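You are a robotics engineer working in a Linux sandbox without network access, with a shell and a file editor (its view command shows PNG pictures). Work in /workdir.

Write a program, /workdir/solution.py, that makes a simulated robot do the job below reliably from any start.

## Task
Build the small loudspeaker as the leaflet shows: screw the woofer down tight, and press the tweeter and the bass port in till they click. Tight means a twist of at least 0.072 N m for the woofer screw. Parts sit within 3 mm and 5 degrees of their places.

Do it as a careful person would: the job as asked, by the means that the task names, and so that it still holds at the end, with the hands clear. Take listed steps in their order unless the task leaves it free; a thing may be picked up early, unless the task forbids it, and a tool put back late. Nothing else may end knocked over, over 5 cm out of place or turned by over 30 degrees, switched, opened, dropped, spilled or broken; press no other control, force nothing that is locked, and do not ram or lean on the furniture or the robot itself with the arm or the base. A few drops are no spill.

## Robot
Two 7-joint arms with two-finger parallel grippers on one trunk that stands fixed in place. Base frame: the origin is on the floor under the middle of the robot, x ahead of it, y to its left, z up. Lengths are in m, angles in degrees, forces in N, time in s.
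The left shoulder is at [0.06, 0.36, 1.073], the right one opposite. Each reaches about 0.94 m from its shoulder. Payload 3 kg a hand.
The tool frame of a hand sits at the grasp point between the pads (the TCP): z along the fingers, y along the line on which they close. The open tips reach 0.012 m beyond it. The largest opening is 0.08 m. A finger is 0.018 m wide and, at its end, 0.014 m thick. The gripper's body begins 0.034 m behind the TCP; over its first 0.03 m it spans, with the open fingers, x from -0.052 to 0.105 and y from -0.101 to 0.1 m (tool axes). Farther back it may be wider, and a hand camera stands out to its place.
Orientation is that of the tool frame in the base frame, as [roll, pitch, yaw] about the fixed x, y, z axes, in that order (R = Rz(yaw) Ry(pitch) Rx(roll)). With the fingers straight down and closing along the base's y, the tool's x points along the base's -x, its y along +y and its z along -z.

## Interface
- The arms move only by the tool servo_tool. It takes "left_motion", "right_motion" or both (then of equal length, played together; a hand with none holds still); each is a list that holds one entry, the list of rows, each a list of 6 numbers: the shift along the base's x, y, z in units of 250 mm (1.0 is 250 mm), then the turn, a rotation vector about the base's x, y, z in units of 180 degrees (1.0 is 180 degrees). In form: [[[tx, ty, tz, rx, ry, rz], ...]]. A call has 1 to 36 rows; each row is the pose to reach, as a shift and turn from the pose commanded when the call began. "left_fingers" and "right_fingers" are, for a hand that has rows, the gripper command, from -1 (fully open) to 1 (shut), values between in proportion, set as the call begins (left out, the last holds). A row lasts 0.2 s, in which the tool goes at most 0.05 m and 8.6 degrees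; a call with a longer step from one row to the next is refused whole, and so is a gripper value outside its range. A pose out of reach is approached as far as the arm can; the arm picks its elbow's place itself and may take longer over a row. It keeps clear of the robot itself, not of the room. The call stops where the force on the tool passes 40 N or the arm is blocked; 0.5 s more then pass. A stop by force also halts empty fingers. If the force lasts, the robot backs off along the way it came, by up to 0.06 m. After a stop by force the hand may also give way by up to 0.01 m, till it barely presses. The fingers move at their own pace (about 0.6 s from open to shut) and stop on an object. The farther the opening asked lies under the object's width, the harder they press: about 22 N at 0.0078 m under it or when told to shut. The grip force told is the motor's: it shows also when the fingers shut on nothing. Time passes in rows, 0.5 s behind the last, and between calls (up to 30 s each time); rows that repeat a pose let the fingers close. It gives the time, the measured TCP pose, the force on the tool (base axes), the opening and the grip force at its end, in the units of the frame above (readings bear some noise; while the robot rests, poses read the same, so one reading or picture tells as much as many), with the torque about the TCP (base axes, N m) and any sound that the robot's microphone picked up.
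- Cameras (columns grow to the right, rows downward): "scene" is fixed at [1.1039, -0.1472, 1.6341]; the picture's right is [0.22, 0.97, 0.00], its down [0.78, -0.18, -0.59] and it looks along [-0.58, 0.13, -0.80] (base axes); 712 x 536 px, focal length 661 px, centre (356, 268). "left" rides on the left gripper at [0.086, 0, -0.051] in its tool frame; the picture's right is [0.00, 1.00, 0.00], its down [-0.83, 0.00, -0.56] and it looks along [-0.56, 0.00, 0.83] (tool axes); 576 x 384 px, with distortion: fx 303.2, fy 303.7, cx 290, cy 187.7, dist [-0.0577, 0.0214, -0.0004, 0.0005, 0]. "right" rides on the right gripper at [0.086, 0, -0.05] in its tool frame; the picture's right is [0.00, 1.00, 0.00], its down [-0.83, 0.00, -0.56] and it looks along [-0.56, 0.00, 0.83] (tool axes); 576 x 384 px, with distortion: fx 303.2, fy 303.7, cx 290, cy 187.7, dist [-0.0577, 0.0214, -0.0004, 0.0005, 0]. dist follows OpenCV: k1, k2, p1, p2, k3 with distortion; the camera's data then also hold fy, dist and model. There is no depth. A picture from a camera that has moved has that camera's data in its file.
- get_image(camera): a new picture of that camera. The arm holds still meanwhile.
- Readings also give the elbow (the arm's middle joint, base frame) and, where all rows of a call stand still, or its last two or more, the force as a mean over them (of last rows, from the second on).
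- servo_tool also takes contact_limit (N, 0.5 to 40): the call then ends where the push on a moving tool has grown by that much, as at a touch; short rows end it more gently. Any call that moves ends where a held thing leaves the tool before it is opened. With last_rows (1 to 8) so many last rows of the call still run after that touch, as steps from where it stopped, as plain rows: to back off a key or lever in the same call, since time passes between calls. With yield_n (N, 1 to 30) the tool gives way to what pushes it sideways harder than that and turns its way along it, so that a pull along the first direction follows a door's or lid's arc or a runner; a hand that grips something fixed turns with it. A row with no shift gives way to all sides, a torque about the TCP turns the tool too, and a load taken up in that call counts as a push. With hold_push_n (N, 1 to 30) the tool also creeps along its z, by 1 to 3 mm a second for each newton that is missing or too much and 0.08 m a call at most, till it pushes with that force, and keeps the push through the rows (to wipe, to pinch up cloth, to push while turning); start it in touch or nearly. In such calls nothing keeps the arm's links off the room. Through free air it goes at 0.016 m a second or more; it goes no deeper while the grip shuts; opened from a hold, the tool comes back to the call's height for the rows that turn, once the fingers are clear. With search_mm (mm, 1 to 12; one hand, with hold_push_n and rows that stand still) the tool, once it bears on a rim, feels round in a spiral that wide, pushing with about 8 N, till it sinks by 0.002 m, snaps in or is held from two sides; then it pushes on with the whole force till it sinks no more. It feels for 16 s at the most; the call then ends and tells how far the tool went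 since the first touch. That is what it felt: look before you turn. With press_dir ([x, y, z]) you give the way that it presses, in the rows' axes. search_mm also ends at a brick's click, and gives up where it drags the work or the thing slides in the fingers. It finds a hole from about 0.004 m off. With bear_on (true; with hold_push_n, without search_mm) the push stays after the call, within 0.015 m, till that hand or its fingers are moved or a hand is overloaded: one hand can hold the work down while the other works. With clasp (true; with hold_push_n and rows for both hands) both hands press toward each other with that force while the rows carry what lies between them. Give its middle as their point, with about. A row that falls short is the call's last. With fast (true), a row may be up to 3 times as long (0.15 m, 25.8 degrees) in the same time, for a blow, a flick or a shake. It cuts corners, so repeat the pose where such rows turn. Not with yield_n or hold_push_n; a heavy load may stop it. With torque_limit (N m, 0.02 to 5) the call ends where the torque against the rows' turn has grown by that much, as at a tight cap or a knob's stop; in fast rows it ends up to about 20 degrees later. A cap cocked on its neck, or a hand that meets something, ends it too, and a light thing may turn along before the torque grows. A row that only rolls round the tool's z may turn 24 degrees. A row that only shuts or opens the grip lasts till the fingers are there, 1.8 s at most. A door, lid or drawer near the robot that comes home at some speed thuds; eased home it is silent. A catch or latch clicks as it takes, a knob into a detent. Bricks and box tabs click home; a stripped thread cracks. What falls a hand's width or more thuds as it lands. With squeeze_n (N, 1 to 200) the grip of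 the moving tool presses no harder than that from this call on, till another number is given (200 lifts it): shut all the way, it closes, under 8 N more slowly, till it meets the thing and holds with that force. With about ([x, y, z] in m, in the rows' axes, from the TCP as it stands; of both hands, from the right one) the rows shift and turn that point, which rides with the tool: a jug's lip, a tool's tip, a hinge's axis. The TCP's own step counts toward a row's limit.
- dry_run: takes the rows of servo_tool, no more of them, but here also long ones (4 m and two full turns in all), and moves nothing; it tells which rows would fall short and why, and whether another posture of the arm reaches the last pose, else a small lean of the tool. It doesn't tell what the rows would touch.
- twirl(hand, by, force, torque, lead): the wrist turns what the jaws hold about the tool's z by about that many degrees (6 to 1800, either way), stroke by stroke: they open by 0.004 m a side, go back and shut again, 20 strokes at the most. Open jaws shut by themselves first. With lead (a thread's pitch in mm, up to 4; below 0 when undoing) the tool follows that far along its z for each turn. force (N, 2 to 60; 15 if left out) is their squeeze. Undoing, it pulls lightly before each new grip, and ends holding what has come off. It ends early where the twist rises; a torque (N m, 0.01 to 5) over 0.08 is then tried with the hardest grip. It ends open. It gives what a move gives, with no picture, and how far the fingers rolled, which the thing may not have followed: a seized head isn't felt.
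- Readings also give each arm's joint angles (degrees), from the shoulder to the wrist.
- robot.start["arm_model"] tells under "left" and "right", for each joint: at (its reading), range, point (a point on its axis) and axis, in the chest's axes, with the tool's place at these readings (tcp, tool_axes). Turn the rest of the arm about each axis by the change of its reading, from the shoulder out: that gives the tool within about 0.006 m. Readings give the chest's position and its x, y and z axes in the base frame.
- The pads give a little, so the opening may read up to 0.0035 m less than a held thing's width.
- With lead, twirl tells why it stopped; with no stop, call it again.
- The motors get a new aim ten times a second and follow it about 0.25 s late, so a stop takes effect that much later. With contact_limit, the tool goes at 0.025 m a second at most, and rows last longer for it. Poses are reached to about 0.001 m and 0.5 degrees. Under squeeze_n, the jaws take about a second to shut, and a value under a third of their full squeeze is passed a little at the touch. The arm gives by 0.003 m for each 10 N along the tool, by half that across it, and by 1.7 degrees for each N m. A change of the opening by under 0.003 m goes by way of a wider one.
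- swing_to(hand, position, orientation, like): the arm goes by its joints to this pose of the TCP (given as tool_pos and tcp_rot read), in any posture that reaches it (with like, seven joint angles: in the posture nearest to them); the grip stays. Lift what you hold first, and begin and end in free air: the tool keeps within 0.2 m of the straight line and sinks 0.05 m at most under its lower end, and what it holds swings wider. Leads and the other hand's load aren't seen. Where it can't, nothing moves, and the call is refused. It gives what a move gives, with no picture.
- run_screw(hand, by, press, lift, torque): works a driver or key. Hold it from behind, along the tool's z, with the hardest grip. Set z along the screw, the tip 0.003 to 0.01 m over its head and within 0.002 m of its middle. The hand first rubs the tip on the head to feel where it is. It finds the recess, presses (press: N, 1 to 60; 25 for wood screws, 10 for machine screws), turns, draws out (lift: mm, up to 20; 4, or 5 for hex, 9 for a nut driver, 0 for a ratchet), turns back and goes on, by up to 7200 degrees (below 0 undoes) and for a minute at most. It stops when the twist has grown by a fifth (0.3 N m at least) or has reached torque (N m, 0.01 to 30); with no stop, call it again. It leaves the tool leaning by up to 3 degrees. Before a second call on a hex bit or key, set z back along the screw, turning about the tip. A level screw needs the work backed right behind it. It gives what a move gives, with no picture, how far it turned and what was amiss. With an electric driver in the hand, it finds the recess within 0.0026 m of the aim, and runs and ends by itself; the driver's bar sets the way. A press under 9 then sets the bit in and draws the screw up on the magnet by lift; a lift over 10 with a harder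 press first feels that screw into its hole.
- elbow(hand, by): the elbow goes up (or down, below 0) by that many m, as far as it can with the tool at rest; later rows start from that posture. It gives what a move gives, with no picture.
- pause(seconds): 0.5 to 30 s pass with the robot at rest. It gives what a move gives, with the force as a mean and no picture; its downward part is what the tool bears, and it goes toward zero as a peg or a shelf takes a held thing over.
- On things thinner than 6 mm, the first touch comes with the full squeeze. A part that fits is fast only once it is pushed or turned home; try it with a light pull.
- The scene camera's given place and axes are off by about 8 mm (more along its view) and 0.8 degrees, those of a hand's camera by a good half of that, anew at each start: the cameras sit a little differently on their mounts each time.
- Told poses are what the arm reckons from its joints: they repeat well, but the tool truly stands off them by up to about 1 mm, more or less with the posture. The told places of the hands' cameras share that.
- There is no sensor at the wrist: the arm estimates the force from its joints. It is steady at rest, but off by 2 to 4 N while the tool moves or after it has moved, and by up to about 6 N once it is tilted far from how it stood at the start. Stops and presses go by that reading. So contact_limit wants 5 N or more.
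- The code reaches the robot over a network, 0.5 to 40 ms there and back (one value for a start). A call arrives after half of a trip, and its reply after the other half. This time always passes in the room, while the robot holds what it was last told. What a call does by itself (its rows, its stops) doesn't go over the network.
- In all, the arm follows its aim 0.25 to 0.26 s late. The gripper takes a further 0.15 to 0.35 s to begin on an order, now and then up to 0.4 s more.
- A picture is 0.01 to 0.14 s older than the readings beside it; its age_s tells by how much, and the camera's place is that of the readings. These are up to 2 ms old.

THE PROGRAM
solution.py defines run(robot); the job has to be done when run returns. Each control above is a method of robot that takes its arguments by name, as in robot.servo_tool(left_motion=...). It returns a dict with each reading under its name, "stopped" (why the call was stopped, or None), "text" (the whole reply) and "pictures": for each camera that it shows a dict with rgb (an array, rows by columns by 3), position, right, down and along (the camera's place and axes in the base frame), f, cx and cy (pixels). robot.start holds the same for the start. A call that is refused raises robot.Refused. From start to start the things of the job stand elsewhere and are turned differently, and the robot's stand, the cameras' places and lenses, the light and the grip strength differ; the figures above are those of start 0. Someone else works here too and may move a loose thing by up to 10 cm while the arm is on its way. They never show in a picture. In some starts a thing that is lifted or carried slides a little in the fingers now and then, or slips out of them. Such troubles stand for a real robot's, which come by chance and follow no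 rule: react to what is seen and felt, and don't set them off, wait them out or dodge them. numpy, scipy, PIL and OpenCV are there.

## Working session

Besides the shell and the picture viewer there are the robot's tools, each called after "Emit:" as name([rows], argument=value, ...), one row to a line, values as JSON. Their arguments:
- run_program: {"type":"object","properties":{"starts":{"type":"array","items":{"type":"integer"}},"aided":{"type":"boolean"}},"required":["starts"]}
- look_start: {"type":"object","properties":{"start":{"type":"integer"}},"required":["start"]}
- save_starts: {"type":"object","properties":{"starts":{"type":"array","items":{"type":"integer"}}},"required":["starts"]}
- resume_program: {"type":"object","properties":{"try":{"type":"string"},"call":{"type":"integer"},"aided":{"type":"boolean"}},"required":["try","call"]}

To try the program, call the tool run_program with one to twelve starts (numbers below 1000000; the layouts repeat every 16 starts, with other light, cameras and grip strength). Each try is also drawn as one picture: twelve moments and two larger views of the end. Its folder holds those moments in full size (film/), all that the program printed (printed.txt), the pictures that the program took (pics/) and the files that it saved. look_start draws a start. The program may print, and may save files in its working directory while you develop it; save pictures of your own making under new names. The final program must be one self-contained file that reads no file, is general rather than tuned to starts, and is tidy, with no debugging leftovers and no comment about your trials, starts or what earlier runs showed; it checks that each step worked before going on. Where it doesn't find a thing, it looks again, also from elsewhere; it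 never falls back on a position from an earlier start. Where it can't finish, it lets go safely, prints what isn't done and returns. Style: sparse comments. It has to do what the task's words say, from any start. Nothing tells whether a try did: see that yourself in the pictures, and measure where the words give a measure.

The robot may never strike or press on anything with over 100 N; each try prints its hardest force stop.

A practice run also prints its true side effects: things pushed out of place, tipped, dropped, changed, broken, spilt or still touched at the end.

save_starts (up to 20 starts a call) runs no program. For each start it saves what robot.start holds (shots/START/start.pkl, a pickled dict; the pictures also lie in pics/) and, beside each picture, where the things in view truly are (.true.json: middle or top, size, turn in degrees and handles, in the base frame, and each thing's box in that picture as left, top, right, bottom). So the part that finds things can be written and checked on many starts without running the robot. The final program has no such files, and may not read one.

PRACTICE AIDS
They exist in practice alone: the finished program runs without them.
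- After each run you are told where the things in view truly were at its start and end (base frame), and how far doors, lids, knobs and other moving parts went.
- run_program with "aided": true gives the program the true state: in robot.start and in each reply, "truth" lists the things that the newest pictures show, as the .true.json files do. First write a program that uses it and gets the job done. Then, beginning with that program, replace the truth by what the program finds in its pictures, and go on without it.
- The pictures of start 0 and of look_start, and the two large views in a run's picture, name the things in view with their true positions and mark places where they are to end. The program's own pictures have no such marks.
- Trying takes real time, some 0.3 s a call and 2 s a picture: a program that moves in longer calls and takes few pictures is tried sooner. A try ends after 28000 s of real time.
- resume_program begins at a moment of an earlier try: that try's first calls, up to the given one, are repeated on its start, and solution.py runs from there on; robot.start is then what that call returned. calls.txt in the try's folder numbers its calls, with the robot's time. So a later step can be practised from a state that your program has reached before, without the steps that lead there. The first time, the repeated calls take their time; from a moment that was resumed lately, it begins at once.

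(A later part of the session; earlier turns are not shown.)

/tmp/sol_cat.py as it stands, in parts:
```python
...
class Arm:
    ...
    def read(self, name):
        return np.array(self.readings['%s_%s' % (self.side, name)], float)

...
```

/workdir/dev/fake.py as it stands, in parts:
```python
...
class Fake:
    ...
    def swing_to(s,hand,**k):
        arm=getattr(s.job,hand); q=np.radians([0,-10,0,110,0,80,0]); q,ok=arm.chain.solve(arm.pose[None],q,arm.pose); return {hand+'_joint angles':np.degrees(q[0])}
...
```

```bash
cd /workdir && cat dev/aided_eyes.py dev/harness.py dev/fake.py dev/tw.py dev/pv.py dev/cam.py; ls runs shots/0
```

```text
KIND={'loudspeaker cabinet':'cabinet','woofer':'woofer','tweeter':'tweeter','bass port':'port','woofer screw':'screw','yellow screwdriver block':'stand','woofer screw block':'block','cross screwdriver':'hand driver','loudspeaker leaflet':'leaflet','electric cross screwdriver':'driver','valve rack':'rack'}
MID={'cabinet':.05,'woofer':.023,'tweeter':.0125,'port':.0325,'screw':.01,'stand':.035,'block':.012,'hand driver':.015,'leaflet':.133,'driver':.153,'rack':.013}
class Eyes:
    def __init__(s,job): s.job=job; s.seen=[]
    def truth(s):
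        out=[]
        for t in s.job.readings['truth']:
            k=KIND.get(t['name'])
            if not k: continue
            p=np.array(t['centre'])-UP*MID[k]; R=turn(t['yaw'])
            if abs(p[2]-.73)<.0011: p[2]=.73
            if k=='driver':
                sh=[x for x in s.job.readings['truth'] if x['name'].endswith('shaft')]
                if sh: p=np.array(sh[0]['pivot'])
                elif t.get('tilt',0): continue
            if k=='hand driver': p=p-R[:,0]*0.048
            if k=='leaflet':
                out.append(Thing('wall',np.r_[p[0],max(p[1]+0.15,0.51),p[2]])); p=p-R[:,1]*0.0965; R=R@turn(0,0,60)
            th=Thing(k,p,R); th.true_tilt=t.get('tilt',0); out.append(th)
        return out
    def add_view(s,arm):
        arm.picture()
        for t in s.truth():
            if not any(o.kind==t.kind and length(o.p-t.p)<0.01 for o in s.seen): s.seen.append(t)
    def find_cabinet(s,arm):
        s.add_view(arm); s.job.things=[t for t in s.seen if t.kind=='cabinet']
    def map_things(s): s.job.things=[t for t in s.seen if t.kind!='rack']+[Thing('table',np.array([1.025,0,.73])),Thing('rack',np.array([.933,[t for t in s.seen if t.kind=='block'][0].p[1]+.015,.73]))]
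    def calibrate(s): pass
    def update(s,thing):
        c=[t for t in s.truth() if t.kind==thing.kind]
        if not c: print('not in truth',thing.kind); return
        t=min(c,key=lambda t:length(t.p-thing.p))
        if length(t.p-thing.p)>0.003 or t.true_tilt>3: print('!! CHANGED',thing.kind,thing.p.round(4),'->',t.p.round(4),'tilt',t.true_tilt,'t',s.job.readings['t'])
        if t.true_tilt>20: raise Trouble('fallen '+thing.kind)
        if length(t.p-thing.p)>0.0012 or thing.kind=='cabinet' and abs(t.yaw-thing.yaw)>0.7: thing.p,thing.R=t.p,t.R
    def locate(s,arm,thing):
        arm.picture(); s.update(thing)
        for o in s.job.things:
            if o is not thing and o.kind not in ('screw','table','wall','rack') and any(t.kind==o.kind for t in s.truth()): s.update(o)
    def locate_held(s,arm):
        s.locate(arm,s.job.one('cabinet')); t=arm.load; R=t.R; s.update(t); t.R=R if t.kind!='woofer' else t.R
        arm.held=t.within(arm.pose[:3],axes(arm.pose))
    def screw_near(s,hole):
        P=s.job.one('cabinet').world([*SCREW_HOLES[hole],.1])
        return [t for t in s.job.readings['truth'] if t['name']=='woofer screw' and length(t['centre']-P)<0.015]
    def screw_height(s,arm,hole):
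        arm.picture(); x=[(t['centre'][2],t['tilt']) for t in s.screw_near(hole)]; x==[(.832,0)] or print('screw in hole',hole,x)
    def screw_yaw(s,hole): return [int(t['yaw']) for t in s.screw_near(hole)]


import pickle, sys, traceback
class Recorder:
    def __init__(s,robot): s._r=robot; s.start=robot.start; s.Refused=robot.Refused; s.n=0; s.k=0; s.job=None
    def __getattr__(s,name):
        f=getattr(s._r,name)
        def call(**kw):
            o=f(**kw); s.k+=1
            fr=sys._getframe(1); names=[]
            while fr and fr.f_code.co_name!='run': names.append(fr.f_code.co_name); fr=fr.f_back
            tag='<'.join(n for n in names if n not in('servo','picture','build'))
            extra=[x[:110] for x in o['text'].split('\n') if x.startswith(('heard','stopped','row','left hand','right hand')) or 'short' in x]
            side=kw.get('hand') or ('left' if 'left_motion' in kw else 'right')
            if name=='get_image':
                s.n+=1; j=s.job
                pickle.dump({'pic':o['pictures'][kw['camera']],'side':kw['camera'],'tag':tag,'call':s.k,'last':{k:v for k,v in {**j.readings,**o}.items() if k not in('pictures','arm_model')},
                    'things':[(t.kind,t.p,t.R) for t in j.things],'held':[(a.held.kind,a.held.p,a.held.R) if a.held else None for a in j.arms],'state':(set(j.filled),set(j.tight),set(j.fitted))},open('p%03d.pkl'%s.n,'wb'))
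                LOG.write('%d pic %d %s %s\n'%(s.k,s.n,kw['camera'],tag))
            else: LOG.write('%d t%s %s %s %s %s w%s F%s q%s %s\n'%(s.k,o['t'],side[0],tag,o[side+'_tool_pos'],o[side+'_tcp_rot'],o[side+'_grip_width'],o[side+'_wrist_force'],[round(x) for x in o[side+'_joint angles']],extra or ''))
            if extra and 'as much as was asked' not in ' '.join(extra) and extra!=['heard: snap']: print('  call',s.k,tag[:30],[x[:70] for x in extra])
            LOG.flush()
            return o
        return call
def run(robot):
    global LOG
    LOG=open('log.txt','w'); rec=Recorder(robot); job=rec.job=Job(rec)
    try: job.build()
    except Trouble as e:
        print('TROUBLE',e,'call',rec.k); print([f.name for f in traceback.extract_tb(e.__traceback__)][2:])
        rec.get_image(camera='scene')
# kinematic stand-in for the robot: checks planning only
import sys,traceback; sys.path.insert(0,'/workdir/dev')
from tw import *
S=load_src('a','b','c','e'); Rot=S.Rotation
class Eyes:
    def __init__(s,job): s.job=job
    def find_cabinet(s,arm): s.job.things=[t for t in W if t.kind=='cabinet']
    def map_things(s): s.job.things=list(W)
    def __getattr__(s,n): return lambda *a,**k: None
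S.Eyes=Eyes
class Fake:
    def __init__(s,n):
        s.start=pickle.load(open(f'/workdir/shots/{n}/start.pkl','rb')); s.n=0; s.worst={}
    def swing_to(s,hand,**k):
        arm=getattr(s.job,hand); q=np.radians([0,-10,0,110,0,80,0]); q,ok=arm.chain.solve(arm.pose[None],q,arm.pose); return {hand+'_joint angles':np.degrees(q[0])}
    def servo_tool(s,**kw):
        s.n+=1; side='left' if 'left_motion' in kw else 'right'; arm=getattr(s.job,side)
        p0=arm.pose; q=arm.joints; last=p0; out={'stopped':None,'text':'snap'}
        for row in np.array(kw[side+'_motion'][0]):
            R=Rot.from_rotvec(row[3:]*np.pi).as_matrix()@S.axes(p0); pose=arm.unwound(np.r_[p0[:3]+row[:3]*.25,Rot.from_matrix(R@S.DOWN).as_euler('ZYX',degrees=True)])
            assert np.linalg.norm(pose[:3]-last[:3])<=0.05 and np.degrees(Rot.from_matrix(R@S.axes(last).T).magnitude())<=8.6
            if np.abs(pose-last).max()>1e-6:
                qq,ok=arm.chain.solve(pose[None],q,last); q=qq[0]
                if not ok[0]: s.worst[sys._getframe(3).f_code.co_name]=(side,pose.round(2).tolist())
            last=pose
        out[side+'_tool_pos']=last[:3]; out[side+'_tcp_rot']=Rot.from_matrix(S.axes(last)).as_euler('xyz',degrees=True); out[side+'_joint angles']=np.degrees(q)
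        if side+'_fingers' in kw:
            w=(1-kw[side+'_fingers'])*0.04
            if w==0:
                f=sys._getframe(3); w=S.GRIPS[f.f_locals['thing'].kind].width/1000; print(side[0]+':'+f.f_locals['thing'].kind,last[3:].round().astype(int).tolist(),end=' ')
            out[side+'_grip_width']=w; out[side+'_grasp_force']=20
        return out
for n in map(int,sys.argv[1:]) if len(sys.argv)>1 else range(16):
    W=world(S,n)
    for t in W:
        if t.kind=='wall': t.p[1]=max(t.p[1],0.51)
    r=Fake(n); r.job=S.Job(r); t0=time.time(); r.job.drive=lambda arm,hole,j=r.job: j.travel(arm,S.shifted(j.way_to_place(arm,j.one('cabinet').world([*S.SCREW_HOLES[hole],.112]),range(0,360,15))[0],S.UP*0.014))
    print('\n==',n,end=' ')
    try: r.job.build()
    except S.Trouble as e: print('TROUBLE',e,[f.name for f in traceback.extract_tb(e.__traceback__)][2:])
    print('calls',r.n,'time',round(time.time()-t0),r.worst,flush=True)
import sys,json,pickle,time,glob
import numpy as np
def load_src(*names):
    g={'__name__':'sol'}
    import types; m=types.ModuleType('sol'); sys.modules['sol']=m
    src=''.join(open(f).read() for f in sorted(glob.glob('/workdir/src/*.py')) if not names or f.split('/')[-1][0] in names)
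    open('/tmp/sol_cat.py','w').write(src)
    exec(compile(src,'/tmp/sol_cat.py','exec'),m.__dict__); return m
def truth(s):
    seen={}
    for c in ['scene','left','right']:
        for t in json.load(open(f'/workdir/shots/{s}/pics/000_{c}.true.json'))['things']:
            seen[(t['name'],tuple(t['centre']))]=t
    return list(seen.values())
SH={5:.1,6:.1,7:.05,10:.1,13:.1}
KIND={'loudspeaker cabinet':'cabinet','woofer':'woofer','tweeter':'tweeter','bass port':'port','woofer screw':'screw','yellow screwdriver block':'stand','woofer screw block':'block','cross screwdriver':'hand driver','loudspeaker leaflet':'leaflet','electric cross screwdriver':'driver'}
def world(S,s):
    sh=SH.get(s%16,0); W=[]
    for t in truth(s%16):
        k=KIND.get(t['name'])
        if not k: continue
        p=np.array([*t['centre'][:2],0.73]); R=S.turn(t['yaw'])
        if k=='driver': p[2]=0.736
        if k=='hand driver': p=p-R[:,0]*0.048
        if k=='leaflet':
            W.append(S.Thing('wall',p+[0,0.15,0])); p=p-R[:,1]*0.0965; R=R@S.turn(0,0,60)
        W.append(S.Thing(k,p,R))
    have={t.kind for t in W}
    if 'stand' not in have:
        d=[t for t in W if t.kind=='driver']
        if not d: d=[S.Thing('driver',np.array([.75,.11+sh,.736]))]; W+=d
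        W.append(S.Thing('stand',d[0].p*[1,1,0]+[0,0,.73],d[0].R))
    if 'block' not in have: W.append(S.Thing('block',np.array([.715,-.027+sh,.73])))
    if 'hand driver' not in have: W.append(S.Thing('hand driver',np.array([.692,-.1+sh,.73])))
    W+=[S.Thing('rack',np.array([.933,-.012+sh,.73])),S.Thing('table',np.array([1.025,0,.73]))]
    return W

def topview(S,W,name):
    import cv2
    im=np.full((520,640,3),255,np.uint8); f=lambda p:np.int32(np.c_[(p[:,0]-.3)*900,(.36-p[:,1])*900])
    for t in W:
        if t.kind in('table','wall'): continue
        for sol in S.SOLIDS[t.kind]:
            P=t.world(sol.surface()); P=P[P[:,2]>.729]
            cv2.polylines(im,[cv2.convexHull(f(P))],True,(0,0,255) if t.kind=='screw' else (0,0,0),1)
        cv2.putText(im,t.kind[:4],tuple(map(int,f(t.p[None])[0])),0,.4,(200,0,0),1)
    cv2.putText(im,name,(10,20),0,.7,(0,0,0),2); return im
import sys,cv2,pickle,numpy as np
# pv.py run cols n[:x0,y0,x1,y1[:scale]] ...  (upright coordinates)
def show(run,cols,specs,out='/tmp/o.png'):
    ims=[]
    for s in specs:
        a=s.split(':'); r=run
        if '/' in a[0]: r,a[0]=a[0].split('/')
        d=pickle.load(open('/workdir/runs/%s/p%03d.pkl'%(r,int(a[0])),'rb')); im=d['pic']['rgb'][...,::-1]
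        if d['side']!='scene': im=im[::-1,::-1]
        if len(a)>1 and a[1]: x0,y0,x1,y1=map(int,a[1].split(',')); im=im[y0:y1,x0:x1]
        k=float(a[2]) if len(a)>2 else 1
        im=cv2.resize(im,None,fx=k,fy=k,interpolation=cv2.INTER_CUBIC); cv2.putText(im,a[0]+d['side'][0],(3,14),0,.5,(0,0,255),1); ims.append(im)
    tile(ims,cols,out)
def tile(ims,cols,out='/tmp/o.png'):
    ims=[np.dstack([i]*3) if i.ndim==2 else i for i in ims]
    H=max(i.shape[0] for i in ims); W=max(i.shape[1] for i in ims)
    M=np.zeros((H*((len(ims)+cols-1)//cols),W*cols,3),np.uint8)
    for k,i in enumerate(ims): M[k//cols*H:k//cols*H+i.shape[0],k%cols*W:k%cols*W+i.shape[1]]=i
    cv2.imwrite(out,M)
if __name__=='__main__': show(sys.argv[1],int(sys.argv[2]),sys.argv[3:])
import numpy as np, cv2, pickle
class Cam:
    def __init__(s,p):
        s.rgb=p['rgb']; s.c=np.array(p['position'],float)
        A=np.array([p['right'],p['down'],p['along']],float); u,_,vt=np.linalg.svd(A); s.A=u@vt
        s.K=np.array([[p['f'],0,p['cx']],[0,p.get('fy',p['f']),p['cy']],[0,0,1.]])
        s.d=np.array(p.get('dist',np.zeros(5)),float)
    def px(s,P):
        P=np.asarray(P,float); q=(P-s.c)@s.A.T
        x=q[...,0]/q[...,2]; y=q[...,1]/q[...,2]; r=x*x+y*y; k1,k2,p1,p2,k3=s.d
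        g=1+r*(k1+r*(k2+r*k3))
        xd=x*g+2*p1*x*y+p2*(r+2*x*x); yd=y*g+p1*(r+2*y*y)+2*p2*x*y
        return np.stack([xd*s.K[0,0]+s.K[0,2],yd*s.K[1,1]+s.K[1,2]],-1)
    def ray(s,uv):
        uv=np.asarray(uv,float); n=cv2.undistortPoints(uv.reshape(-1,1,2),s.K,s.d).reshape(-1,2)
        return (np.c_[n,np.ones(len(n))]@s.A).reshape(uv.shape[:-1]+(3,))
    def at(s,uv,z):
        r=s.ray(uv); return s.c+r*((z-s.c[2])/r[...,2])[...,None]
def load(n): return Cam(pickle.load(open(n,'rb'))['pic'])
runs:
002_start1
003_start0
004_start0
005_start0
006_start0
007_start0
008_start0
009_start0
010_start1
011_start1
012_start1
013_start1
014_start1
015_start1
016_start1
017_start1
018_start1
019_start0
020_start2
021_start1
022_start1
023_start1
024_start3
025_start1
026_start1
027_start0
028_start0
029_start0
030_start1
030_start2
030_start3
030_start4
031_start1
032_start1
033_start1

shots/0:
pics
start.pkl
```

```bash
cd /workdir && python - <<'E'
s=open('dev/fake.py').read()
s=s.replace("    def swing_to(","    def get_image(s,camera): return {'pictures':{camera:None}}\n    def swing_to(")
open('dev/fake.py','w').write(s)
E
timeout 560 python dev/fake.py 2>&1 | cut -c1-420
```

```text
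== 0 r:woofer [-36, 0, 0] r:woofer [-36, 0, 0] r:screw [86, -5, -8] r:screw [86, -5, -8] r:screw [-76, 35, 0] r:screw [-76, 35, 0] r:screw [180, 45, 0] r:screw [180, 45, 0] moving cabinet [-0.045  0.     0.   ] 0
l:cabinet [0, 0, 0] l:cabinet [0, 0, 0] r:screw [161, 0, 0] r:screw [161, 0, 0] back cabinet
l:cabinet [0, 0, 0] l:cabinet [0, 0, 0] l:driver [26, 0, 0] l:driver [26, 0, 0] r:tweeter [78, -5, 0] r:tweeter [78, -5, 0] r:port [28, -5, 0] r:port [28, -5, 0] calls 176 time 14 {}

== 1 r:woofer [-5, 0, 0] r:woofer [-5, 0, 0] r:screw [93, 10, 0] r:screw [93, 10, 0] r:screw [93, -10, 0] r:screw [93, -10, 0] r:screw [214, 5, 16] r:screw [214, 5, 16] r:screw [-18, -20, 16] r:screw [-18, -20, 16] l:driver [-9, 0, 0] l:driver [-9, 0, 0] l:tweeter [-56, 5, 0] l:tweeter [-56, 5, 0] r:port [3, 5, 0] r:port [3, 5, 0] calls 155 time 13 {}

== 2 r:woofer [-35, 0, 0] r:woofer [-35, 0, 0] r:screw [-9, -15, 0] r:screw [-9, -15, 0] r:screw [125, 35, 0] r:screw [125, 35, 0] r:screw [-81, 40, 0] r:screw [-81, 40, 0] moving cabinet [-0.045 -0.015  0.   ] 24
l:cabinet [0, 0, 0] l:cabinet [0, 0, 0] r:screw [76, -10, 8] r:screw [76, -10, 8] back cabinet
l:cabinet [24, 0, 0] l:cabinet [24, 0, 0] l:driver [-7, 0, 0] l:driver [-7, 0, 0] l:tweeter [-37, 10, 0] l:tweeter [-37, 10, 0] r:port [-4, 0, 0] r:port [-4, 0, 0] calls 179 time 15 {}

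== 3 l:woofer [-71, 0, 0] l:woofer [-71, 0, 0] r:screw [45, -15, 0] r:screw [45, -15, 0] r:screw [-2, 15, 0] r:screw [-2, 15, 0] l:screw [3, 0, -8] l:screw [3, 0, -8] r:screw [190, -10, -8] r:screw [190, -10, -8] l:driver [-17, 0, 0] l:driver [-17, 0, 0] l:tweeter [-9, 10, 0] l:tweeter [-9, 10, 0] r:port [3, 0, 0] r:port [3, 0, 0] calls 158 time 11 {}

== 4 r:woofer [-14, 0, 0] r:woofer [-14, 0, 0] r:screw [-3, -10, 0] r:screw [-3, -10, 0] r:screw [67, 15, 0] r:screw [67, 15, 0] r:screw [109, 30, 0] r:screw [109, 30, 0] r:screw [-87, 40, 0] r:screw [-87, 40, 0] l:driver [23, 0, 0] l:driver [23, 0, 0] r:tweeter [25, 10, 0] r:tweeter [25, 10, 0] l:port [-32, 5, 0] l:port [-32, 5, 0] calls 154 time 12 {}

== 5 r:woofer [-44, 0, 0] r:woofer [-44, 0, 0] l:screw [88, 25, -8] l:screw [88, 25, -8] l:screw [-163, -15, 16] l:screw [-163, -15, 16] moving port [-0.045  0.06   0.   ] 0
l:port [-25, 5, 0] l:port [-25, 5, 0] l:screw [-188, 35, 0] l:screw [-188, 35, 0] moving cabinet [-0.06 -0.03  0.  ] 0
l:cabinet [1, 0, 0] l:cabinet [1, 0, 0] r:screw [88, -5, 0] r:screw [88, -5, 0] back cabinet
l:cabinet [1, 0, 0] l:cabinet [1, 0, 0] l:driver [-16, 0, 0] l:driver [-16, 0, 0] r:tweeter [-2, -5, 0] r:tweeter [-2, -5, 0] l:port [-5, 10, 0] l:port [-5, 10, 0] calls 188 time 18 {}

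== 6 r:woofer [-28, 0, 0] r:woofer [-28, 0, 0] l:screw [-61, 5, 0] l:screw [-61, 5, 0] r:screw [-67, 0, 0] r:screw [-67, 0, 0] l:screw [-144, 35, 0] l:screw [-144, 35, 0] r:screw [101, -30, 0] r:screw [101, -30, 0] l:driver [0, 0, 0] l:driver [0, 0, 0] l:tweeter [-29, 15, 0] l:tweeter [-29, 15, 0] r:port [4, 0, 0] r:port [4, 0, 0] calls 157 time 11 {}

== 7 r:woofer [-19, 0, 0] r:woofer [-19, 0, 0] r:screw [-71, 25, 0] r:screw [-71, 25, 0] r:screw [-87, 40, 0] r:screw [-87, 40, 0] l:screw [-137, -20, 16] l:screw [-137, -20, 16] l:screw [-11, -20, 24] l:screw [-11, -20, 24] l:driver [-84, 0, 0] l:driver [-84, 0, 0] r:tweeter [10, -5, 0] r:tweeter [10, -5, 0] l:port [-11, 5, 0] l:port [-11, 5, 0] calls 155 time 16 {}

== 8 r:woofer [-24, 0, 0] r:woofer [-24, 0, 0] r:screw [-85, 10, 0] r:screw [-85, 10, 0] r:screw [-92, 15, 0] r:screw [-92, 15, 0] r:screw [-37, -20, -8] r:screw [-37, -20, -8] moving cabinet [-0.03  0.    0.  ] 24
r:cabinet [-3, 0, 0] r:cabinet [-3, 0, 0] l:screw [-171, 5, 0] l:screw [-171, 5, 0] back cabinet
l:cabinet [-159, 5, 0] l:cabinet [-159, 5, 0] l:driver [-172, 0, 0] l:driver [-172, 0, 0] l:tweeter [-187, -5, 0] l:tweeter [-187, -5, 0] r:port [37, 0, 0] r:port [37, 0, 0] calls 171 time 13 {}

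== 9 r:woofer [-42, 0, 0] r:woofer [-42, 0, 0] r:screw [-3, -25, 8] r:screw [-3, -25, 8] r:screw [104, 35, 0] r:screw [104, 35, 0] r:screw [175, 40, 0] r:screw [175, 40, 0] moving cabinet [-0.09   0.015  0.   ] 0
l:cabinet [3, 0, 0] l:cabinet [3, 0, 0] r:screw [87, -10, -8] r:screw [87, -10, -8] back cabinet
l:cabinet [3, 0, 0] l:cabinet [3, 0, 0] l:driver [13, 0, 0] l:driver [13, 0, 0] l:tweeter [-58, 5, 0] l:tweeter [-58, 5, 0] r:port [3, 5, 0] r:port [3, 5, 0] calls 177 time 17 {}

== 10 r:woofer [-35, 0, 0] r:woofer [-35, 0, 0] l:screw [3, -5, 0] l:screw [3, -5, 0] r:screw [85, -10, 0] r:screw [85, -10, 0] moving port [-0.015  0.12   0.   ] 0
r:port [50, 0, 0] r:port [50, 0, 0] r:screw [30, -25, 0] r:screw [30, -25, 0] moving cabinet [-0.03  0.    0.  ] 0
l:cabinet [4, 0, 0] l:cabinet [4, 0, 0] r:screw [204, -15, 0] r:screw [204, -15, 0] back cabinet
l:cabinet [4, 0, 0] l:cabinet [4, 0, 0] l:driver [8, 0, 0] l:driver [8, 0, 0] l:tweeter [-53, 5, 0] l:tweeter [-53, 5, 0] l:port [-50, 10, 0] l:port [-50, 10, 0] calls 185 time 17 {}

== 11 r:woofer [-30, 0, 0] r:woofer [-30, 0, 0] r:screw [-93, 5, 0] r:screw [-93, 5, 0] r:screw [-89, 5, -8] r:screw [-89, 5, -8] r:screw [1, -20, 8] r:screw [1, -20, 8] r:screw [106, -10, 0] r:screw [106, -10, 0] l:driver [28, 0, 0] l:driver [28, 0, 0] l:tweeter [-30, 10, 0] l:tweeter [-30, 10, 0] r:port [3, 5, 0] r:port [3, 5, 0] calls 155 time 13 {}

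== 12 r:woofer [-16, 0, 0] r:woofer [-16, 0, 0] r:screw [-16, -10, 0] r:screw [-16, -10, 0] r:screw [52, -20, 0] r:screw [52, -20, 0] r:screw [200, 5, 16] r:screw [200, 5, 16] l:screw [54, 35, -16] l:screw [54, 35, -16] l:driver [77, 0, 0] l:driver [77, 0, 0] r:tweeter [3, -5, 0] r:tweeter [3, -5, 0] l:port [-42, 0, 0] l:port [-42, 0, 0] calls 158 time 13 {}

== 13 r:woofer [-40, 0, 0] r:woofer [-40, 0, 0] r:screw [-15, 5, 0] r:screw [-15, 5, 0] l:screw [-75, -25, 0] l:screw [-75, -25, 0] l:screw [-57, -30, -8] l:screw [-57, -30, -8] l:screw [-126, 40, -8] l:screw [-126, 40, -8] l:driver [-201, 0, 0] l:driver [-201, 0, 0] l:tweeter [-128, -5, 0] l:tweeter [-128, -5, 0] r:port [4, 0, 0] r:port [4, 0, 0] calls 157 time 16 {}

== 14 r:woofer [-17, 0, 0] r:woofer [-17, 0, 0] l:screw [-52, 10, 0] l:screw [-52, 10, 0] r:screw [-83, 20, 0] r:screw [-83, 20, 0] l:screw [-162, 35, 0] l:screw [-162, 35, 0] r:screw [-4, -20, 16] r:screw [-4, -20, 16] l:driver [-4, 0, 0] l:driver [-4, 0, 0] l:tweeter [-5, 10, 0] l:tweeter [-5, 10, 0] l:port [-73, 0, 0] l:port [-73, 0, 0] calls 159 time 14 {}

== 15 r:woofer [-27, 0, 0] r:woofer [-27, 0, 0] r:screw [81, 0, 0] r:screw [81, 0, 0] l:screw [-64, -5, -8] l:screw [-64, -5, -8] r:screw [107, 30, -8] r:screw [107, 30, -8] r:screw [-11, -20, 16] r:screw [-11, -20, 16] l:driver [-6, 0, 0] l:driver [-6, 0, 0] l:tweeter [-49, 10, 0] l:tweeter [-49, 10, 0] r:port [2, 5, 0] r:port [2, 5, 0] calls 157 time 16 {}
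```

Emit:
run_program(starts=[5,6,7,8,9,10], aided=true)

```text
start 5: the program ran to its end; ended at 151 s after 106 calls; force stops 0; side effects: nearfield tool power is still touched; picture: runs/034_start5/film.png
truly, at the start (base frame, m): loudspeaker cabinet middle [0.555, 0.095, 0.78], turned 1.0 degrees; woofer middle [0.4, 0.014, 0.753], turned 36.0 degrees; woofer screw middle [0.789, 0.166, 0.74], turned 147.0 degrees; woofer screw middle [0.469, 0.103, 0.74], turned -138.0 degrees; woofer screw middle [0.664, 0.109, 0.74], turned 28.0 degrees; woofer screw middle [0.552, 0.251, 0.74], turned -162.0 degrees; tweeter middle [0.439, 0.205, 0.742], turned -2.0 degrees; bass port middle [0.418, 0.106, 0.762], turned -75.0 degrees; loudspeaker leaflet middle [0.577, 0.401, 0.863], turned 5.0 degrees; electric cross screwdriver middle [0.689, 0.186, 0.889], turned -16.0 degrees; way bar (green end pushed in: it drives in; red: o middle [0.688, 0.182, 0.838], slid to 0.005 (shut -0.005, open 0.005); cross screwdriver middle [0.737, -0.004, 0.745], turned 6.0 degrees; electric cross screwdriver shaft middle [0.689, 0.187, 0.785], turned to -0.0 degrees (shut 0.0, open 360.0); yellow screwdriver block middle [0.69, 0.187, 0.765], turned -16.0 degrees; driver valve middle [0.899, 0.008, 0.786], turned -115.0 degrees; woofer screw block middle [0.715, 0.073, 0.742], turned 0.0 degrees
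truly, at the end (base frame, m): loudspeaker cabinet middle [0.555, 0.095, 0.78], turned 1.0 degrees; woofer middle [0.555, 0.096, 0.819], turned 91.0 degrees; woofer screw middle [0.789, 0.166, 0.74], turned 147.0 degrees; woofer screw middle [0.664, 0.109, 0.74], turned 28.0 degrees; woofer screw middle [0.524, 0.126, 0.832], turned 89.0 degrees; tweeter middle [0.439, 0.205, 0.742], turned -2.0 degrees; bass port middle [0.418, 0.106, 0.762], turned -75.0 degrees; power valve middle [0.899, 0.168, 0.804], turned -75.0 degrees; power valve middle [0.899, 0.088, 0.804], turned -130.0 degrees; yellow screwdriver block middle [0.689, 0.187, 0.765], turned -16.0 degrees; way bar (green end pushed in: it drives in; red: o middle [0.694, 0.181, 0.838], slid to 0.005 (shut -0.005, open 0.005); woofer screw block middle [0.715, 0.073, 0.742], turned 0.0 degrees; valve rack middle [0.935, 0.088, 0.743], turned 0.0 degrees; rectifier valve middle [0.971, 0.128, 0.795], turned -55.0 degrees; electric cross screwdriver middle [0.691, 0.184, 0.889], turned 37.0 degrees; driver valve middle [0.899, 0.008, 0.786], turned -115.0 degrees
truly, parts that move: way bar (green end pushed in: it drives in; red: o slides from -5 (shut) to 5 (open) mm: 5 at the start, 5 to 5 on the way, 5 at the end; electric cross screwdriver shaft turns from 0 (shut) to 360 (open) degrees: -0 at the start, -2094 to -0 on the way, -2094 at the end
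   insert screw 1.3 0 [ 1.  -0.7  1.5]
   insert screw -1.3 0 [-1.4 -0.2  2.2]
   insert screw 0 1.3 [0.5 1.1 1.6]
  call 103 feel<<genexpr><take<set_screw< ['stopped in row 6 (left hand): the arm was blocked (forearm on somethin']
  call 104 feel<<genexpr><take<set_screw< ['stopped in row 6 (left hand): the arm was blocked (forearm on somethin']
  call 105 feel<<genexpr><take<set_screw< ['stopped in row 5 (left hand): the arm was blocked (forearm on somethin']
TROUBLE something is in the way at the screw call 105
['set_screws', 'set_screw', 'take']

start 6: the program ran to its end; ended at 454 s after 270 calls; force stops 1, the hardest at 40 N; side effects: none; picture: runs/034_start6/film.png
truly, at the start (base frame, m): loudspeaker cabinet middle [0.55, 0.071, 0.78], turned 6.0 degrees; woofer middle [0.406, 0.094, 0.753], turned -78.0 degrees; woofer screw middle [0.548, 0.261, 0.74], turned 129.0 degrees; woofer screw middle [0.683, -0.043, 0.74], turned 73.0 degrees; woofer screw middle [0.814, 0.095, 0.74], turned 36.0 degrees; woofer screw middle [0.597, -0.057, 0.74], turned 131.0 degrees; tweeter middle [0.419, 0.271, 0.742], turned -79.0 degrees; bass port middle [0.434, -0.014, 0.762], turned -56.0 degrees; loudspeaker leaflet middle [0.607, 0.432, 0.863], turned -1.0 degrees; electric cross screwdriver middle [0.726, 0.229, 0.889], turned 0.0 degrees; way bar (green end pushed in: it drives in; red: o middle [0.726, 0.224, 0.838], slid to 0.005 (shut -0.005, open 0.005); electric cross screwdriver shaft middle [0.726, 0.23, 0.785], turned to -0.0 degrees (shut 0.0, open 360.0); yellow screwdriver block middle [0.726, 0.23, 0.765], turned 0.0 degrees; cross screwdriver middle [0.746, 0.01, 0.745], turned 1.0 degrees; woofer screw block middle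 [0.715, 0.073, 0.742], turned 0.0 degrees
truly, at the end (base frame, m): loudspeaker cabinet middle [0.55, 0.071, 0.78], turned 6.0 degrees; woofer middle [0.55, 0.071, 0.819], turned -84.0 degrees; woofer screw middle [0.578, 0.105, 0.827], turned 146.0 degrees; woofer screw middle [0.585, 0.043, 0.827], turned -3.0 degrees; woofer screw middle [0.523, 0.037, 0.827], turned -36.0 degrees; woofer screw middle [0.516, 0.098, 0.827], turned 60.0 degrees; tweeter middle [0.543, 0.137, 0.827], turned -98.0 degrees; bass port middle [0.557, 0.004, 0.803], turned -114.0 degrees
truly, parts that move: way bar (green end pushed in: it drives in; red: o slides from -5 (shut) to 5 (open) mm: 5 at the start, 5 to 5 on the way, 5 at the end; electric cross screwdriver shaft turns from 0 (shut) to 360 (open) degrees: -0 at the start, -9817.8 to -0 on the way, -9817.8 at the end
   drive 0 7.8 [((0.6),0,0.14,-174),((3.1),0,0.03,157),((5.8),1,0.03,-32),((5.8),0,0.03,-32),((5.2),1,0.11,-37)]
   drive 3 7.5 [((0.5),0,0.04,39),((2.6),0,0.07,93),((5.6),0,0.31,-153),((5.1),1,-0.01,150),((6.1),0,0.39,150),((5.1),1,0.09,146)]
  call 187 drive<drive_screws ['stopped in row 1 (left hand): the force on the tool passed its limit a']
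   drive 1 7.8 [((0.8),0,0.08,21),((2.9),0,0.16,-178),((5.5),0,0.47,112),((4.7),1,0.0,69),((5.7),0,0.22,64),((5.1),1,0.04,60)]
!! CHANGED driver [0.5851 0.0436 0.8559] -> [0.582 0.043 0.857] tilt 1 t 328.6
   drive 2 8.0 [((2.5),0,0.12,147),((5.0),0,0.25,56),((5.1),1,0.15,1),((5.1),0,0.15,1),((5.2),1,0.15,-3)]

start 7: the program ran to its end; ended at 418 s after 217 calls; force stops 0; side effects: none; picture: runs/034_start7/film.png
truly, at the start (base frame, m): loudspeaker cabinet middle [0.555, 0.038, 0.78], turned 0.0 degrees; woofer middle [0.426, 0.023, 0.753], turned -69.0 degrees; woofer screw middle [0.84, 0.074, 0.74], turned -51.0 degrees; woofer screw middle [0.485, -0.104, 0.74], turned 89.0 degrees; woofer screw middle [0.594, 0.17, 0.74], turned -57.0 degrees; woofer screw middle [0.597, -0.085, 0.74], turned -87.0 degrees; tweeter middle [0.43, 0.143, 0.742], turned 0.0 degrees; bass port middle [0.472, 0.228, 0.762], turned -21.0 degrees; loudspeaker leaflet middle [0.632, 0.391, 0.863], turned -4.0 degrees; electric cross screwdriver middle [0.72, 0.196, 0.889], turned 6.0 degrees; cross screwdriver middle [0.731, -0.058, 0.745], turned -7.0 degrees; way bar (green end pushed in: it drives in; red: o middle [0.721, 0.191, 0.838], slid to 0.005 (shut -0.005, open 0.005); woofer screw block middle [0.715, 0.023, 0.742], turned 0.0 degrees; electric cross screwdriver shaft middle [0.72, 0.196, 0.785], turned to -0.0 degrees (shut 0.0, open 360.0); driver valve middle [0.899, -0.042, 0.786], turned -115.0 degrees; yellow screwdriver block middle [0.72, 0.197, 0.765], turned 6.0 degrees
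truly, at the end (base frame, m): loudspeaker cabinet middle [0.554, 0.038, 0.78], turned 0.0 degrees; woofer middle [0.554, 0.038, 0.819], turned -90.0 degrees; woofer screw middle [0.523, 0.069, 0.827], turned 124.0 degrees; woofer screw middle [0.523, 0.007, 0.827], turned -60.0 degrees; woofer screw middle [0.585, 0.069, 0.827], turned -154.0 degrees; woofer screw middle [0.585, 0.007, 0.827], turned -127.0 degrees; tweeter middle [0.43, 0.143, 0.742], turned 0.0 degrees; bass port middle [0.472, 0.228, 0.762], turned -21.0 degrees; electric cross screwdriver middle [0.719, 0.2, 0.889], turned 7.0 degrees; way bar (green end pushed in: it drives in; red: o middle [0.72, 0.194, 0.839], slid to 0.005 (shut -0.005, open 0.005); electric cross screwdriver shaft middle [0.72, 0.197, 0.785], turned to -10507.3 degrees (shut 0.0, open 360.0); yellow screwdriver block middle [0.72, 0.197, 0.765], turned 6.0 degrees; power valve middle [0.899, 0.118, 0.804], turned -75.0 degrees; loudspeaker leaflet middle [0.632, 0.391, 0.863], turned -4.0 degrees; woofer screw block middle [0.715, 0.023, 0.742], turned 0.0 degrees; power valve middle [0.899, 0.038, 0.804], turned -130.0 degrees
truly, parts that move: way bar (green end pushed in: it drives in; red: o slides from -5 (shut) to 5 (open) mm: 5 at the start, 5 to 5 on the way, 5 at the end; electric cross screwdriver shaft turns from 0 (shut) to 360 (open) degrees: -0 at the start, -10507.3 to -0 on the way, -10507.3 at the end
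   drive 0 8.2 [((1.4),0,0.27,-176),((3.5),0,0.28,53),((5.6),0,0.31,83),((6.3),1,0.31,-57),((6.3),0,0.3,-57),((6.2),1,0.12,-60)]
   drive 3 9.2 [((1.2),0,0.14,-161),((3.4),0,0.19,17),((5.6),0,0.21,-50),((5.4),1,0.07,-134),((6.7),0,0.24,-139),((7.0),1,0.03,-148),((7.0),0,0.08,-148),((7.5),1,0.07,-154)]
   drive 1 10.6 [((0.5),0,0.08,16),((2.8),0,0.13,8),((5.0),1,0.1,146),((6.2),0,0.23,143),((5.9),1,0.07,137),((7.0),0,0.06,135),((7.3),1,0.11,126),((8.3),0,0.3,126),((7.8),1,0.02,122)]
!! CHANGED driver [0.5862 0.0066 0.855 ] -> [0.584 0.008 0.859] tilt 2 t 362.0
   drive 2 7.0 [((0.5),0,0.16,111),((2.8),0,0.11,-169),((5.0),1,0.14,-122),((5.1),0,0.15,-122),((4.3),1,0.07,-127)]
TROUBLE no free way for the left arm call 216
['fit', 'take', 'travel', 'park', 'go', 'route']

start 8: the program ran to its end; ended at 482 s after 276 calls; force stops 0; side effects: nearfield screw on the floor; picture: runs/034_start8/film.png
truly, at the start (base frame, m): loudspeaker cabinet middle [0.559, -0.022, 0.78], turned -3.0 degrees; woofer middle [0.426, 0.009, 0.753], turned -14.0 degrees; woofer screw middle [0.651, -0.151, 0.74], turned 115.0 degrees; woofer screw middle [0.514, 0.113, 0.74], turned -147.0 degrees; woofer screw middle [0.642, 0.065, 0.74], turned 39.0 degrees; woofer screw middle [0.76, 0.016, 0.74], turned -2.0 degrees; tweeter middle [0.467, 0.127, 0.742], turned 103.0 degrees; bass port middle [0.454, -0.113, 0.762], turned 7.0 degrees; electric cross screwdriver middle [0.723, 0.137, 0.889], turned 8.0 degrees; loudspeaker leaflet middle [0.64, 0.356, 0.863], turned 14.0 degrees; way bar (green end pushed in: it drives in; red: o middle [0.723, 0.133, 0.838], slid to 0.005 (shut -0.005, open 0.005); electric cross screwdriver shaft middle [0.723, 0.138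, 0.785], turned to -0.0 degrees (shut 0.0, open 360.0); yellow screwdriver block middle [0.722, 0.138, 0.765], turned 8.0 degrees; cross screwdriver middle [0.74, -0.099, 0.745], turned -1.0 degrees; woofer screw block middle [0.715, -0.027, 0.742], turned 0.0 degrees; power valve middle [0.899, 0.068, 0.804], turned -75.0 degrees
truly, at the end (base frame, m): loudspeaker cabinet middle [0.525, -0.029, 0.78], turned 34.0 degrees; woofer middle [0.525, -0.029, 0.819], turned 36.0 degrees; woofer screw middle [0.568, -0.037, 0.827], turned 87.0 degrees; woofer screw middle [0.482, -0.021, 0.827], turned 170.0 degrees; woofer screw middle [0.533, 0.014, 0.827], turned 61.0 degrees; tweeter middle [0.487, 0.026, 0.827], turned 124.0 degrees; bass port middle [0.563, -0.084, 0.803], turned -56.0 degrees
truly, parts that move: way bar (green end pushed in: it drives in; red: o slides from -5 (shut) to 5 (open) mm: 5 at the start, 5 to 5 on the way, 5 at the end; electric cross screwdriver shaft turns from 0 (shut) to 360 (open) degrees: -0 at the start, -8192.7 to -0 on the way, -8192.7 at the end
moving cabinet [-0.015 -0.015  0.   ] 12
!! CHANGED screw [ 0.5173 -0.0715  0.8465] -> [ 0.516 -0.071  0.846] tilt 5 t 193.8
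screw in hole 0 []
!! CHANGED cabinet [ 0.544 -0.037  0.73 ] -> [ 0.54  -0.037  0.73 ] tilt 0 t 208.3
   drive 0 18.3 [((2.9),0,0.0),((5.9),0,0.1),((7.7),0,0.1),((9.4),0,0.08),((12.7),0,0.04),((12.7),1,0.22),((12.7),0,0.09),((12.7),1,-0.06)]
!! CHANGED cabinet [ 0.54  -0.037  0.73 ] -> [ 0.525 -0.029  0.73 ] tilt 0 t 275.0
  call 180 drive<drive_screws ['heard: thud']
   drive 3 8.7 [((0.2),0,0.03,-89),((2.5),0,0.02,-14),((3.6),1,-0.01,71),((4.6),0,0.13,71),((5.2),1,-0.1,64),((5.3),0,-0.15,64),((5.5),1,-0.02,61)]
   drive 1 7.1 [((0.6),0,-0.03,26),((3.1),0,-0.02,2),((5.3),1,-0.05,174),((6.3),0,0.14,174),((5.2),1,-0.02,170)]
   drive 2 7.4 [((2.4),0,-0.05,90),((3.8),1,-0.07,96),((5.0),0,0.17,96),((4.5),1,-0.01,87)]

start 9: the program ran to its end; ended at 518 s after 294 calls; force stops 1, the hardest at 40 N; side effects: none; picture: runs/034_start9/film.png
truly, at the start (base frame, m): loudspeaker cabinet middle [0.562, -0.002, 0.78], turned 3.0 degrees; woofer middle [0.404, 0.03, 0.753], turned -102.0 degrees; woofer screw middle [0.545, 0.124, 0.74], turned -96.0 degrees; woofer screw middle [0.839, 0.025, 0.74], turned -143.0 degrees; woofer screw middle [0.482, 0.031, 0.74], turned 15.0 degrees; woofer screw middle [0.659, 0.009, 0.74], turned 57.0 degrees; tweeter middle [0.534, 0.17, 0.742], turned -98.0 degrees; bass port middle [0.412, -0.126, 0.762], turned 63.0 degrees; loudspeaker leaflet middle [0.578, 0.358, 0.863], turned 6.0 degrees; cross screwdriver middle [0.752, -0.105, 0.745], turned 1.0 degrees; electric cross screwdriver middle [0.707, 0.09, 0.889], turned 13.0 degrees; woofer screw block middle [0.715, -0.027, 0.742], turned 0.0 degrees; way bar (green end pushed in: it drives in; red: o middle [0.708, 0.086, 0.838], slid to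 0.005 (shut -0.005, open 0.005); driver valve middle [0.899, -0.092, 0.786], turned -115.0 degrees; power valve middle [0.899, -0.012, 0.804], turned -130.0 degrees; electric cross screwdriver shaft middle [0.707, 0.091, 0.785], turned to -0.0 degrees (shut 0.0, open 360.0)
truly, at the end (base frame, m): loudspeaker cabinet middle [0.56, -0.002, 0.78], turned 2.0 degrees; woofer middle [0.56, -0.002, 0.819], turned -88.0 degrees; woofer screw middle [0.528, 0.028, 0.827], turned -151.0 degrees; woofer screw middle [0.59, 0.03, 0.827], turned 6.0 degrees; woofer screw middle [0.53, -0.034, 0.827], turned -54.0 degrees; woofer screw middle [0.592, -0.032, 0.827], turned 12.0 degrees; tweeter middle [0.558, 0.065, 0.827], turned -103.0 degrees; bass port middle [0.562, -0.069, 0.803], turned 1.0 degrees
truly, parts that move: way bar (green end pushed in: it drives in; red: o slides from -5 (shut) to 5 (open) mm: 5 at the start, 5 to 5 on the way, 5 at the end; electric cross screwdriver shaft turns from 0 (shut) to 360 (open) degrees: -0 at the start, -10144.4 to -0 on the way, -10144.4 at the end
moving cabinet [-0.075  0.     0.   ] 0
back cabinet
  call 185 drive<drive_screws ['stopped in row 5 (left hand): the force on the tool passed its limit a']
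   drive 0 8.3 [((0.5),0,0.21,-150),((2.6),0,0.2,-88),((5.7),0,0.5,-30),((5.6),1,0.12,-37),((6.7),0,0.21,-41),((6.1),1,0.17,-54)]
   drive 3 9.6 [((2.5),0,0.2,136),((5.7),0,0.48,54),((5.1),1,0.15,18),((6.1),0,0.35,18),((6.4),1,0.12,14),((6.5),0,0.05,14),((7.0),1,0.03,6)]
   drive 1 7.1 [((0.5),0,0.14,80),((2.8),0,0.18,72),((5.3),1,0.11,-147),((5.7),0,0.07,-147),((5.3),1,0.12,-151)]
   drive 2 7.9 [((0.5),0,0.08,-87),((2.7),0,0.27,-33),((6.1),1,0.23,16),((6.1),0,0.18,16),((5.4),1,0.09,12)]

start 10: the program ran to its end; ended at 532 s after 327 calls; force stops 3, the hardest at 40 N; side effects: none; picture: runs/034_start10/film.png
truly, at the start (base frame, m): loudspeaker cabinet middle [0.545, 0.071, 0.78], turned 4.0 degrees; woofer middle [0.412, 0.164, 0.753], turned 135.0 degrees; woofer screw middle [0.445, 0.031, 0.74], turned 0.0 degrees; woofer screw middle [0.629, 0.052, 0.74], turned 24.0 degrees; woofer screw middle [0.63, 0.207, 0.74], turned 63.0 degrees; woofer screw middle [0.711, 0.105, 0.74], turned -45.0 degrees; tweeter middle [0.533, 0.26, 0.742], turned -153.0 degrees; bass port middle [0.398, 0.032, 0.762], turned 40.0 degrees; loudspeaker leaflet middle [0.668, 0.433, 0.863], turned 3.0 degrees; electric cross screwdriver middle [0.709, 0.197, 0.889], turned 8.0 degrees; way bar (green end pushed in: it drives in; red: o middle [0.71, 0.193, 0.838], slid to 0.005 (shut -0.005, open 0.005); electric cross screwdriver shaft middle [0.709, 0.198, 0.785], turned to -0.0 degrees (shut 0.0, open 360.0); yellow screwdriver block middle [0.709, 0.198, 0.765], turned 8.0 degrees
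truly, at the end (base frame, m): loudspeaker cabinet middle [0.533, 0.071, 0.78], turned 4.0 degrees; woofer middle [0.533, 0.071, 0.819], turned -177.0 degrees; woofer screw middle [0.504, 0.038, 0.827], turned -128.0 degrees; woofer screw middle [0.5, 0.1, 0.827], turned -132.0 degrees; woofer screw middle [0.562, 0.104, 0.827], turned -1.0 degrees; woofer screw middle [0.566, 0.042, 0.827], turned -78.0 degrees; tweeter middle [0.529, 0.138, 0.827], turned -146.0 degrees; bass port middle [0.538, 0.004, 0.803], turned 34.0 degrees
truly, parts that move: way bar (green end pushed in: it drives in; red: o slides from -5 (shut) to 5 (open) mm: 5 at the start, 5 to 5 on the way, 5 at the end; electric cross screwdriver shaft turns from 0 (shut) to 360 (open) degrees: -0 at the start, -9975 to -0 on the way, -9975 at the end
   insert screw 1.3 0 [1.  0.8 2. ]
   insert screw -1.3 0 [-0.8 -1.2  2.1]
   insert screw 0 1.3 [-0.3  0.8  2.3]
moving port [-0.015  0.12   0.   ] 0
   insert screw 1.3 0 [0.6 1.2 1.8]
   insert screw -1.3 0 [-0.3 -1.3  2.1]
   insert screw 0 1.3 [-1.   0.8  2.3]
moving cabinet [-0.015  0.     0.   ] 0
   drive 0 8.3 [((0.6),0,-0.01,-158),((3.2),0,0.06,-154),((5.9),0,0.23,-65),((5.9),1,-0.1,-104),((6.0),0,0.13,-104),((6.2),1,0.08,-129)]
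  call 233 drive<drive_screws ['stopped in row 8 (left hand): the force on the tool passed its limit a']
  call 235 drive<drive_screws ['stopped in row 3 (left hand): the force on the tool passed its limit a']
   drive 3 7.7 [((0.7),0,0.16,-150),((3.0),0,-0.04,-109),((5.9),0,0.18,30),((5.1),1,0.05,2),((6.1),0,0.22,1),((5.2),1,0.04,-1)]
  call 246 drive<drive_screws ['stopped in row 29 (left hand): the force on the tool passed its limit ']
   drive 1 7.4 [((0.5),0,-0.05,108),((2.7),0,0.12,-175),((5.0),1,0.02,-128),((5.1),1,0.05,-132)]
   drive 2 7.9 [((0.4),0,0.06,-164),((2.7),0,0.11,-152),((5.5),1,-0.01,-73),((5.6),0,0.22,-73),((5.0),1,-0.01,-78)]
```

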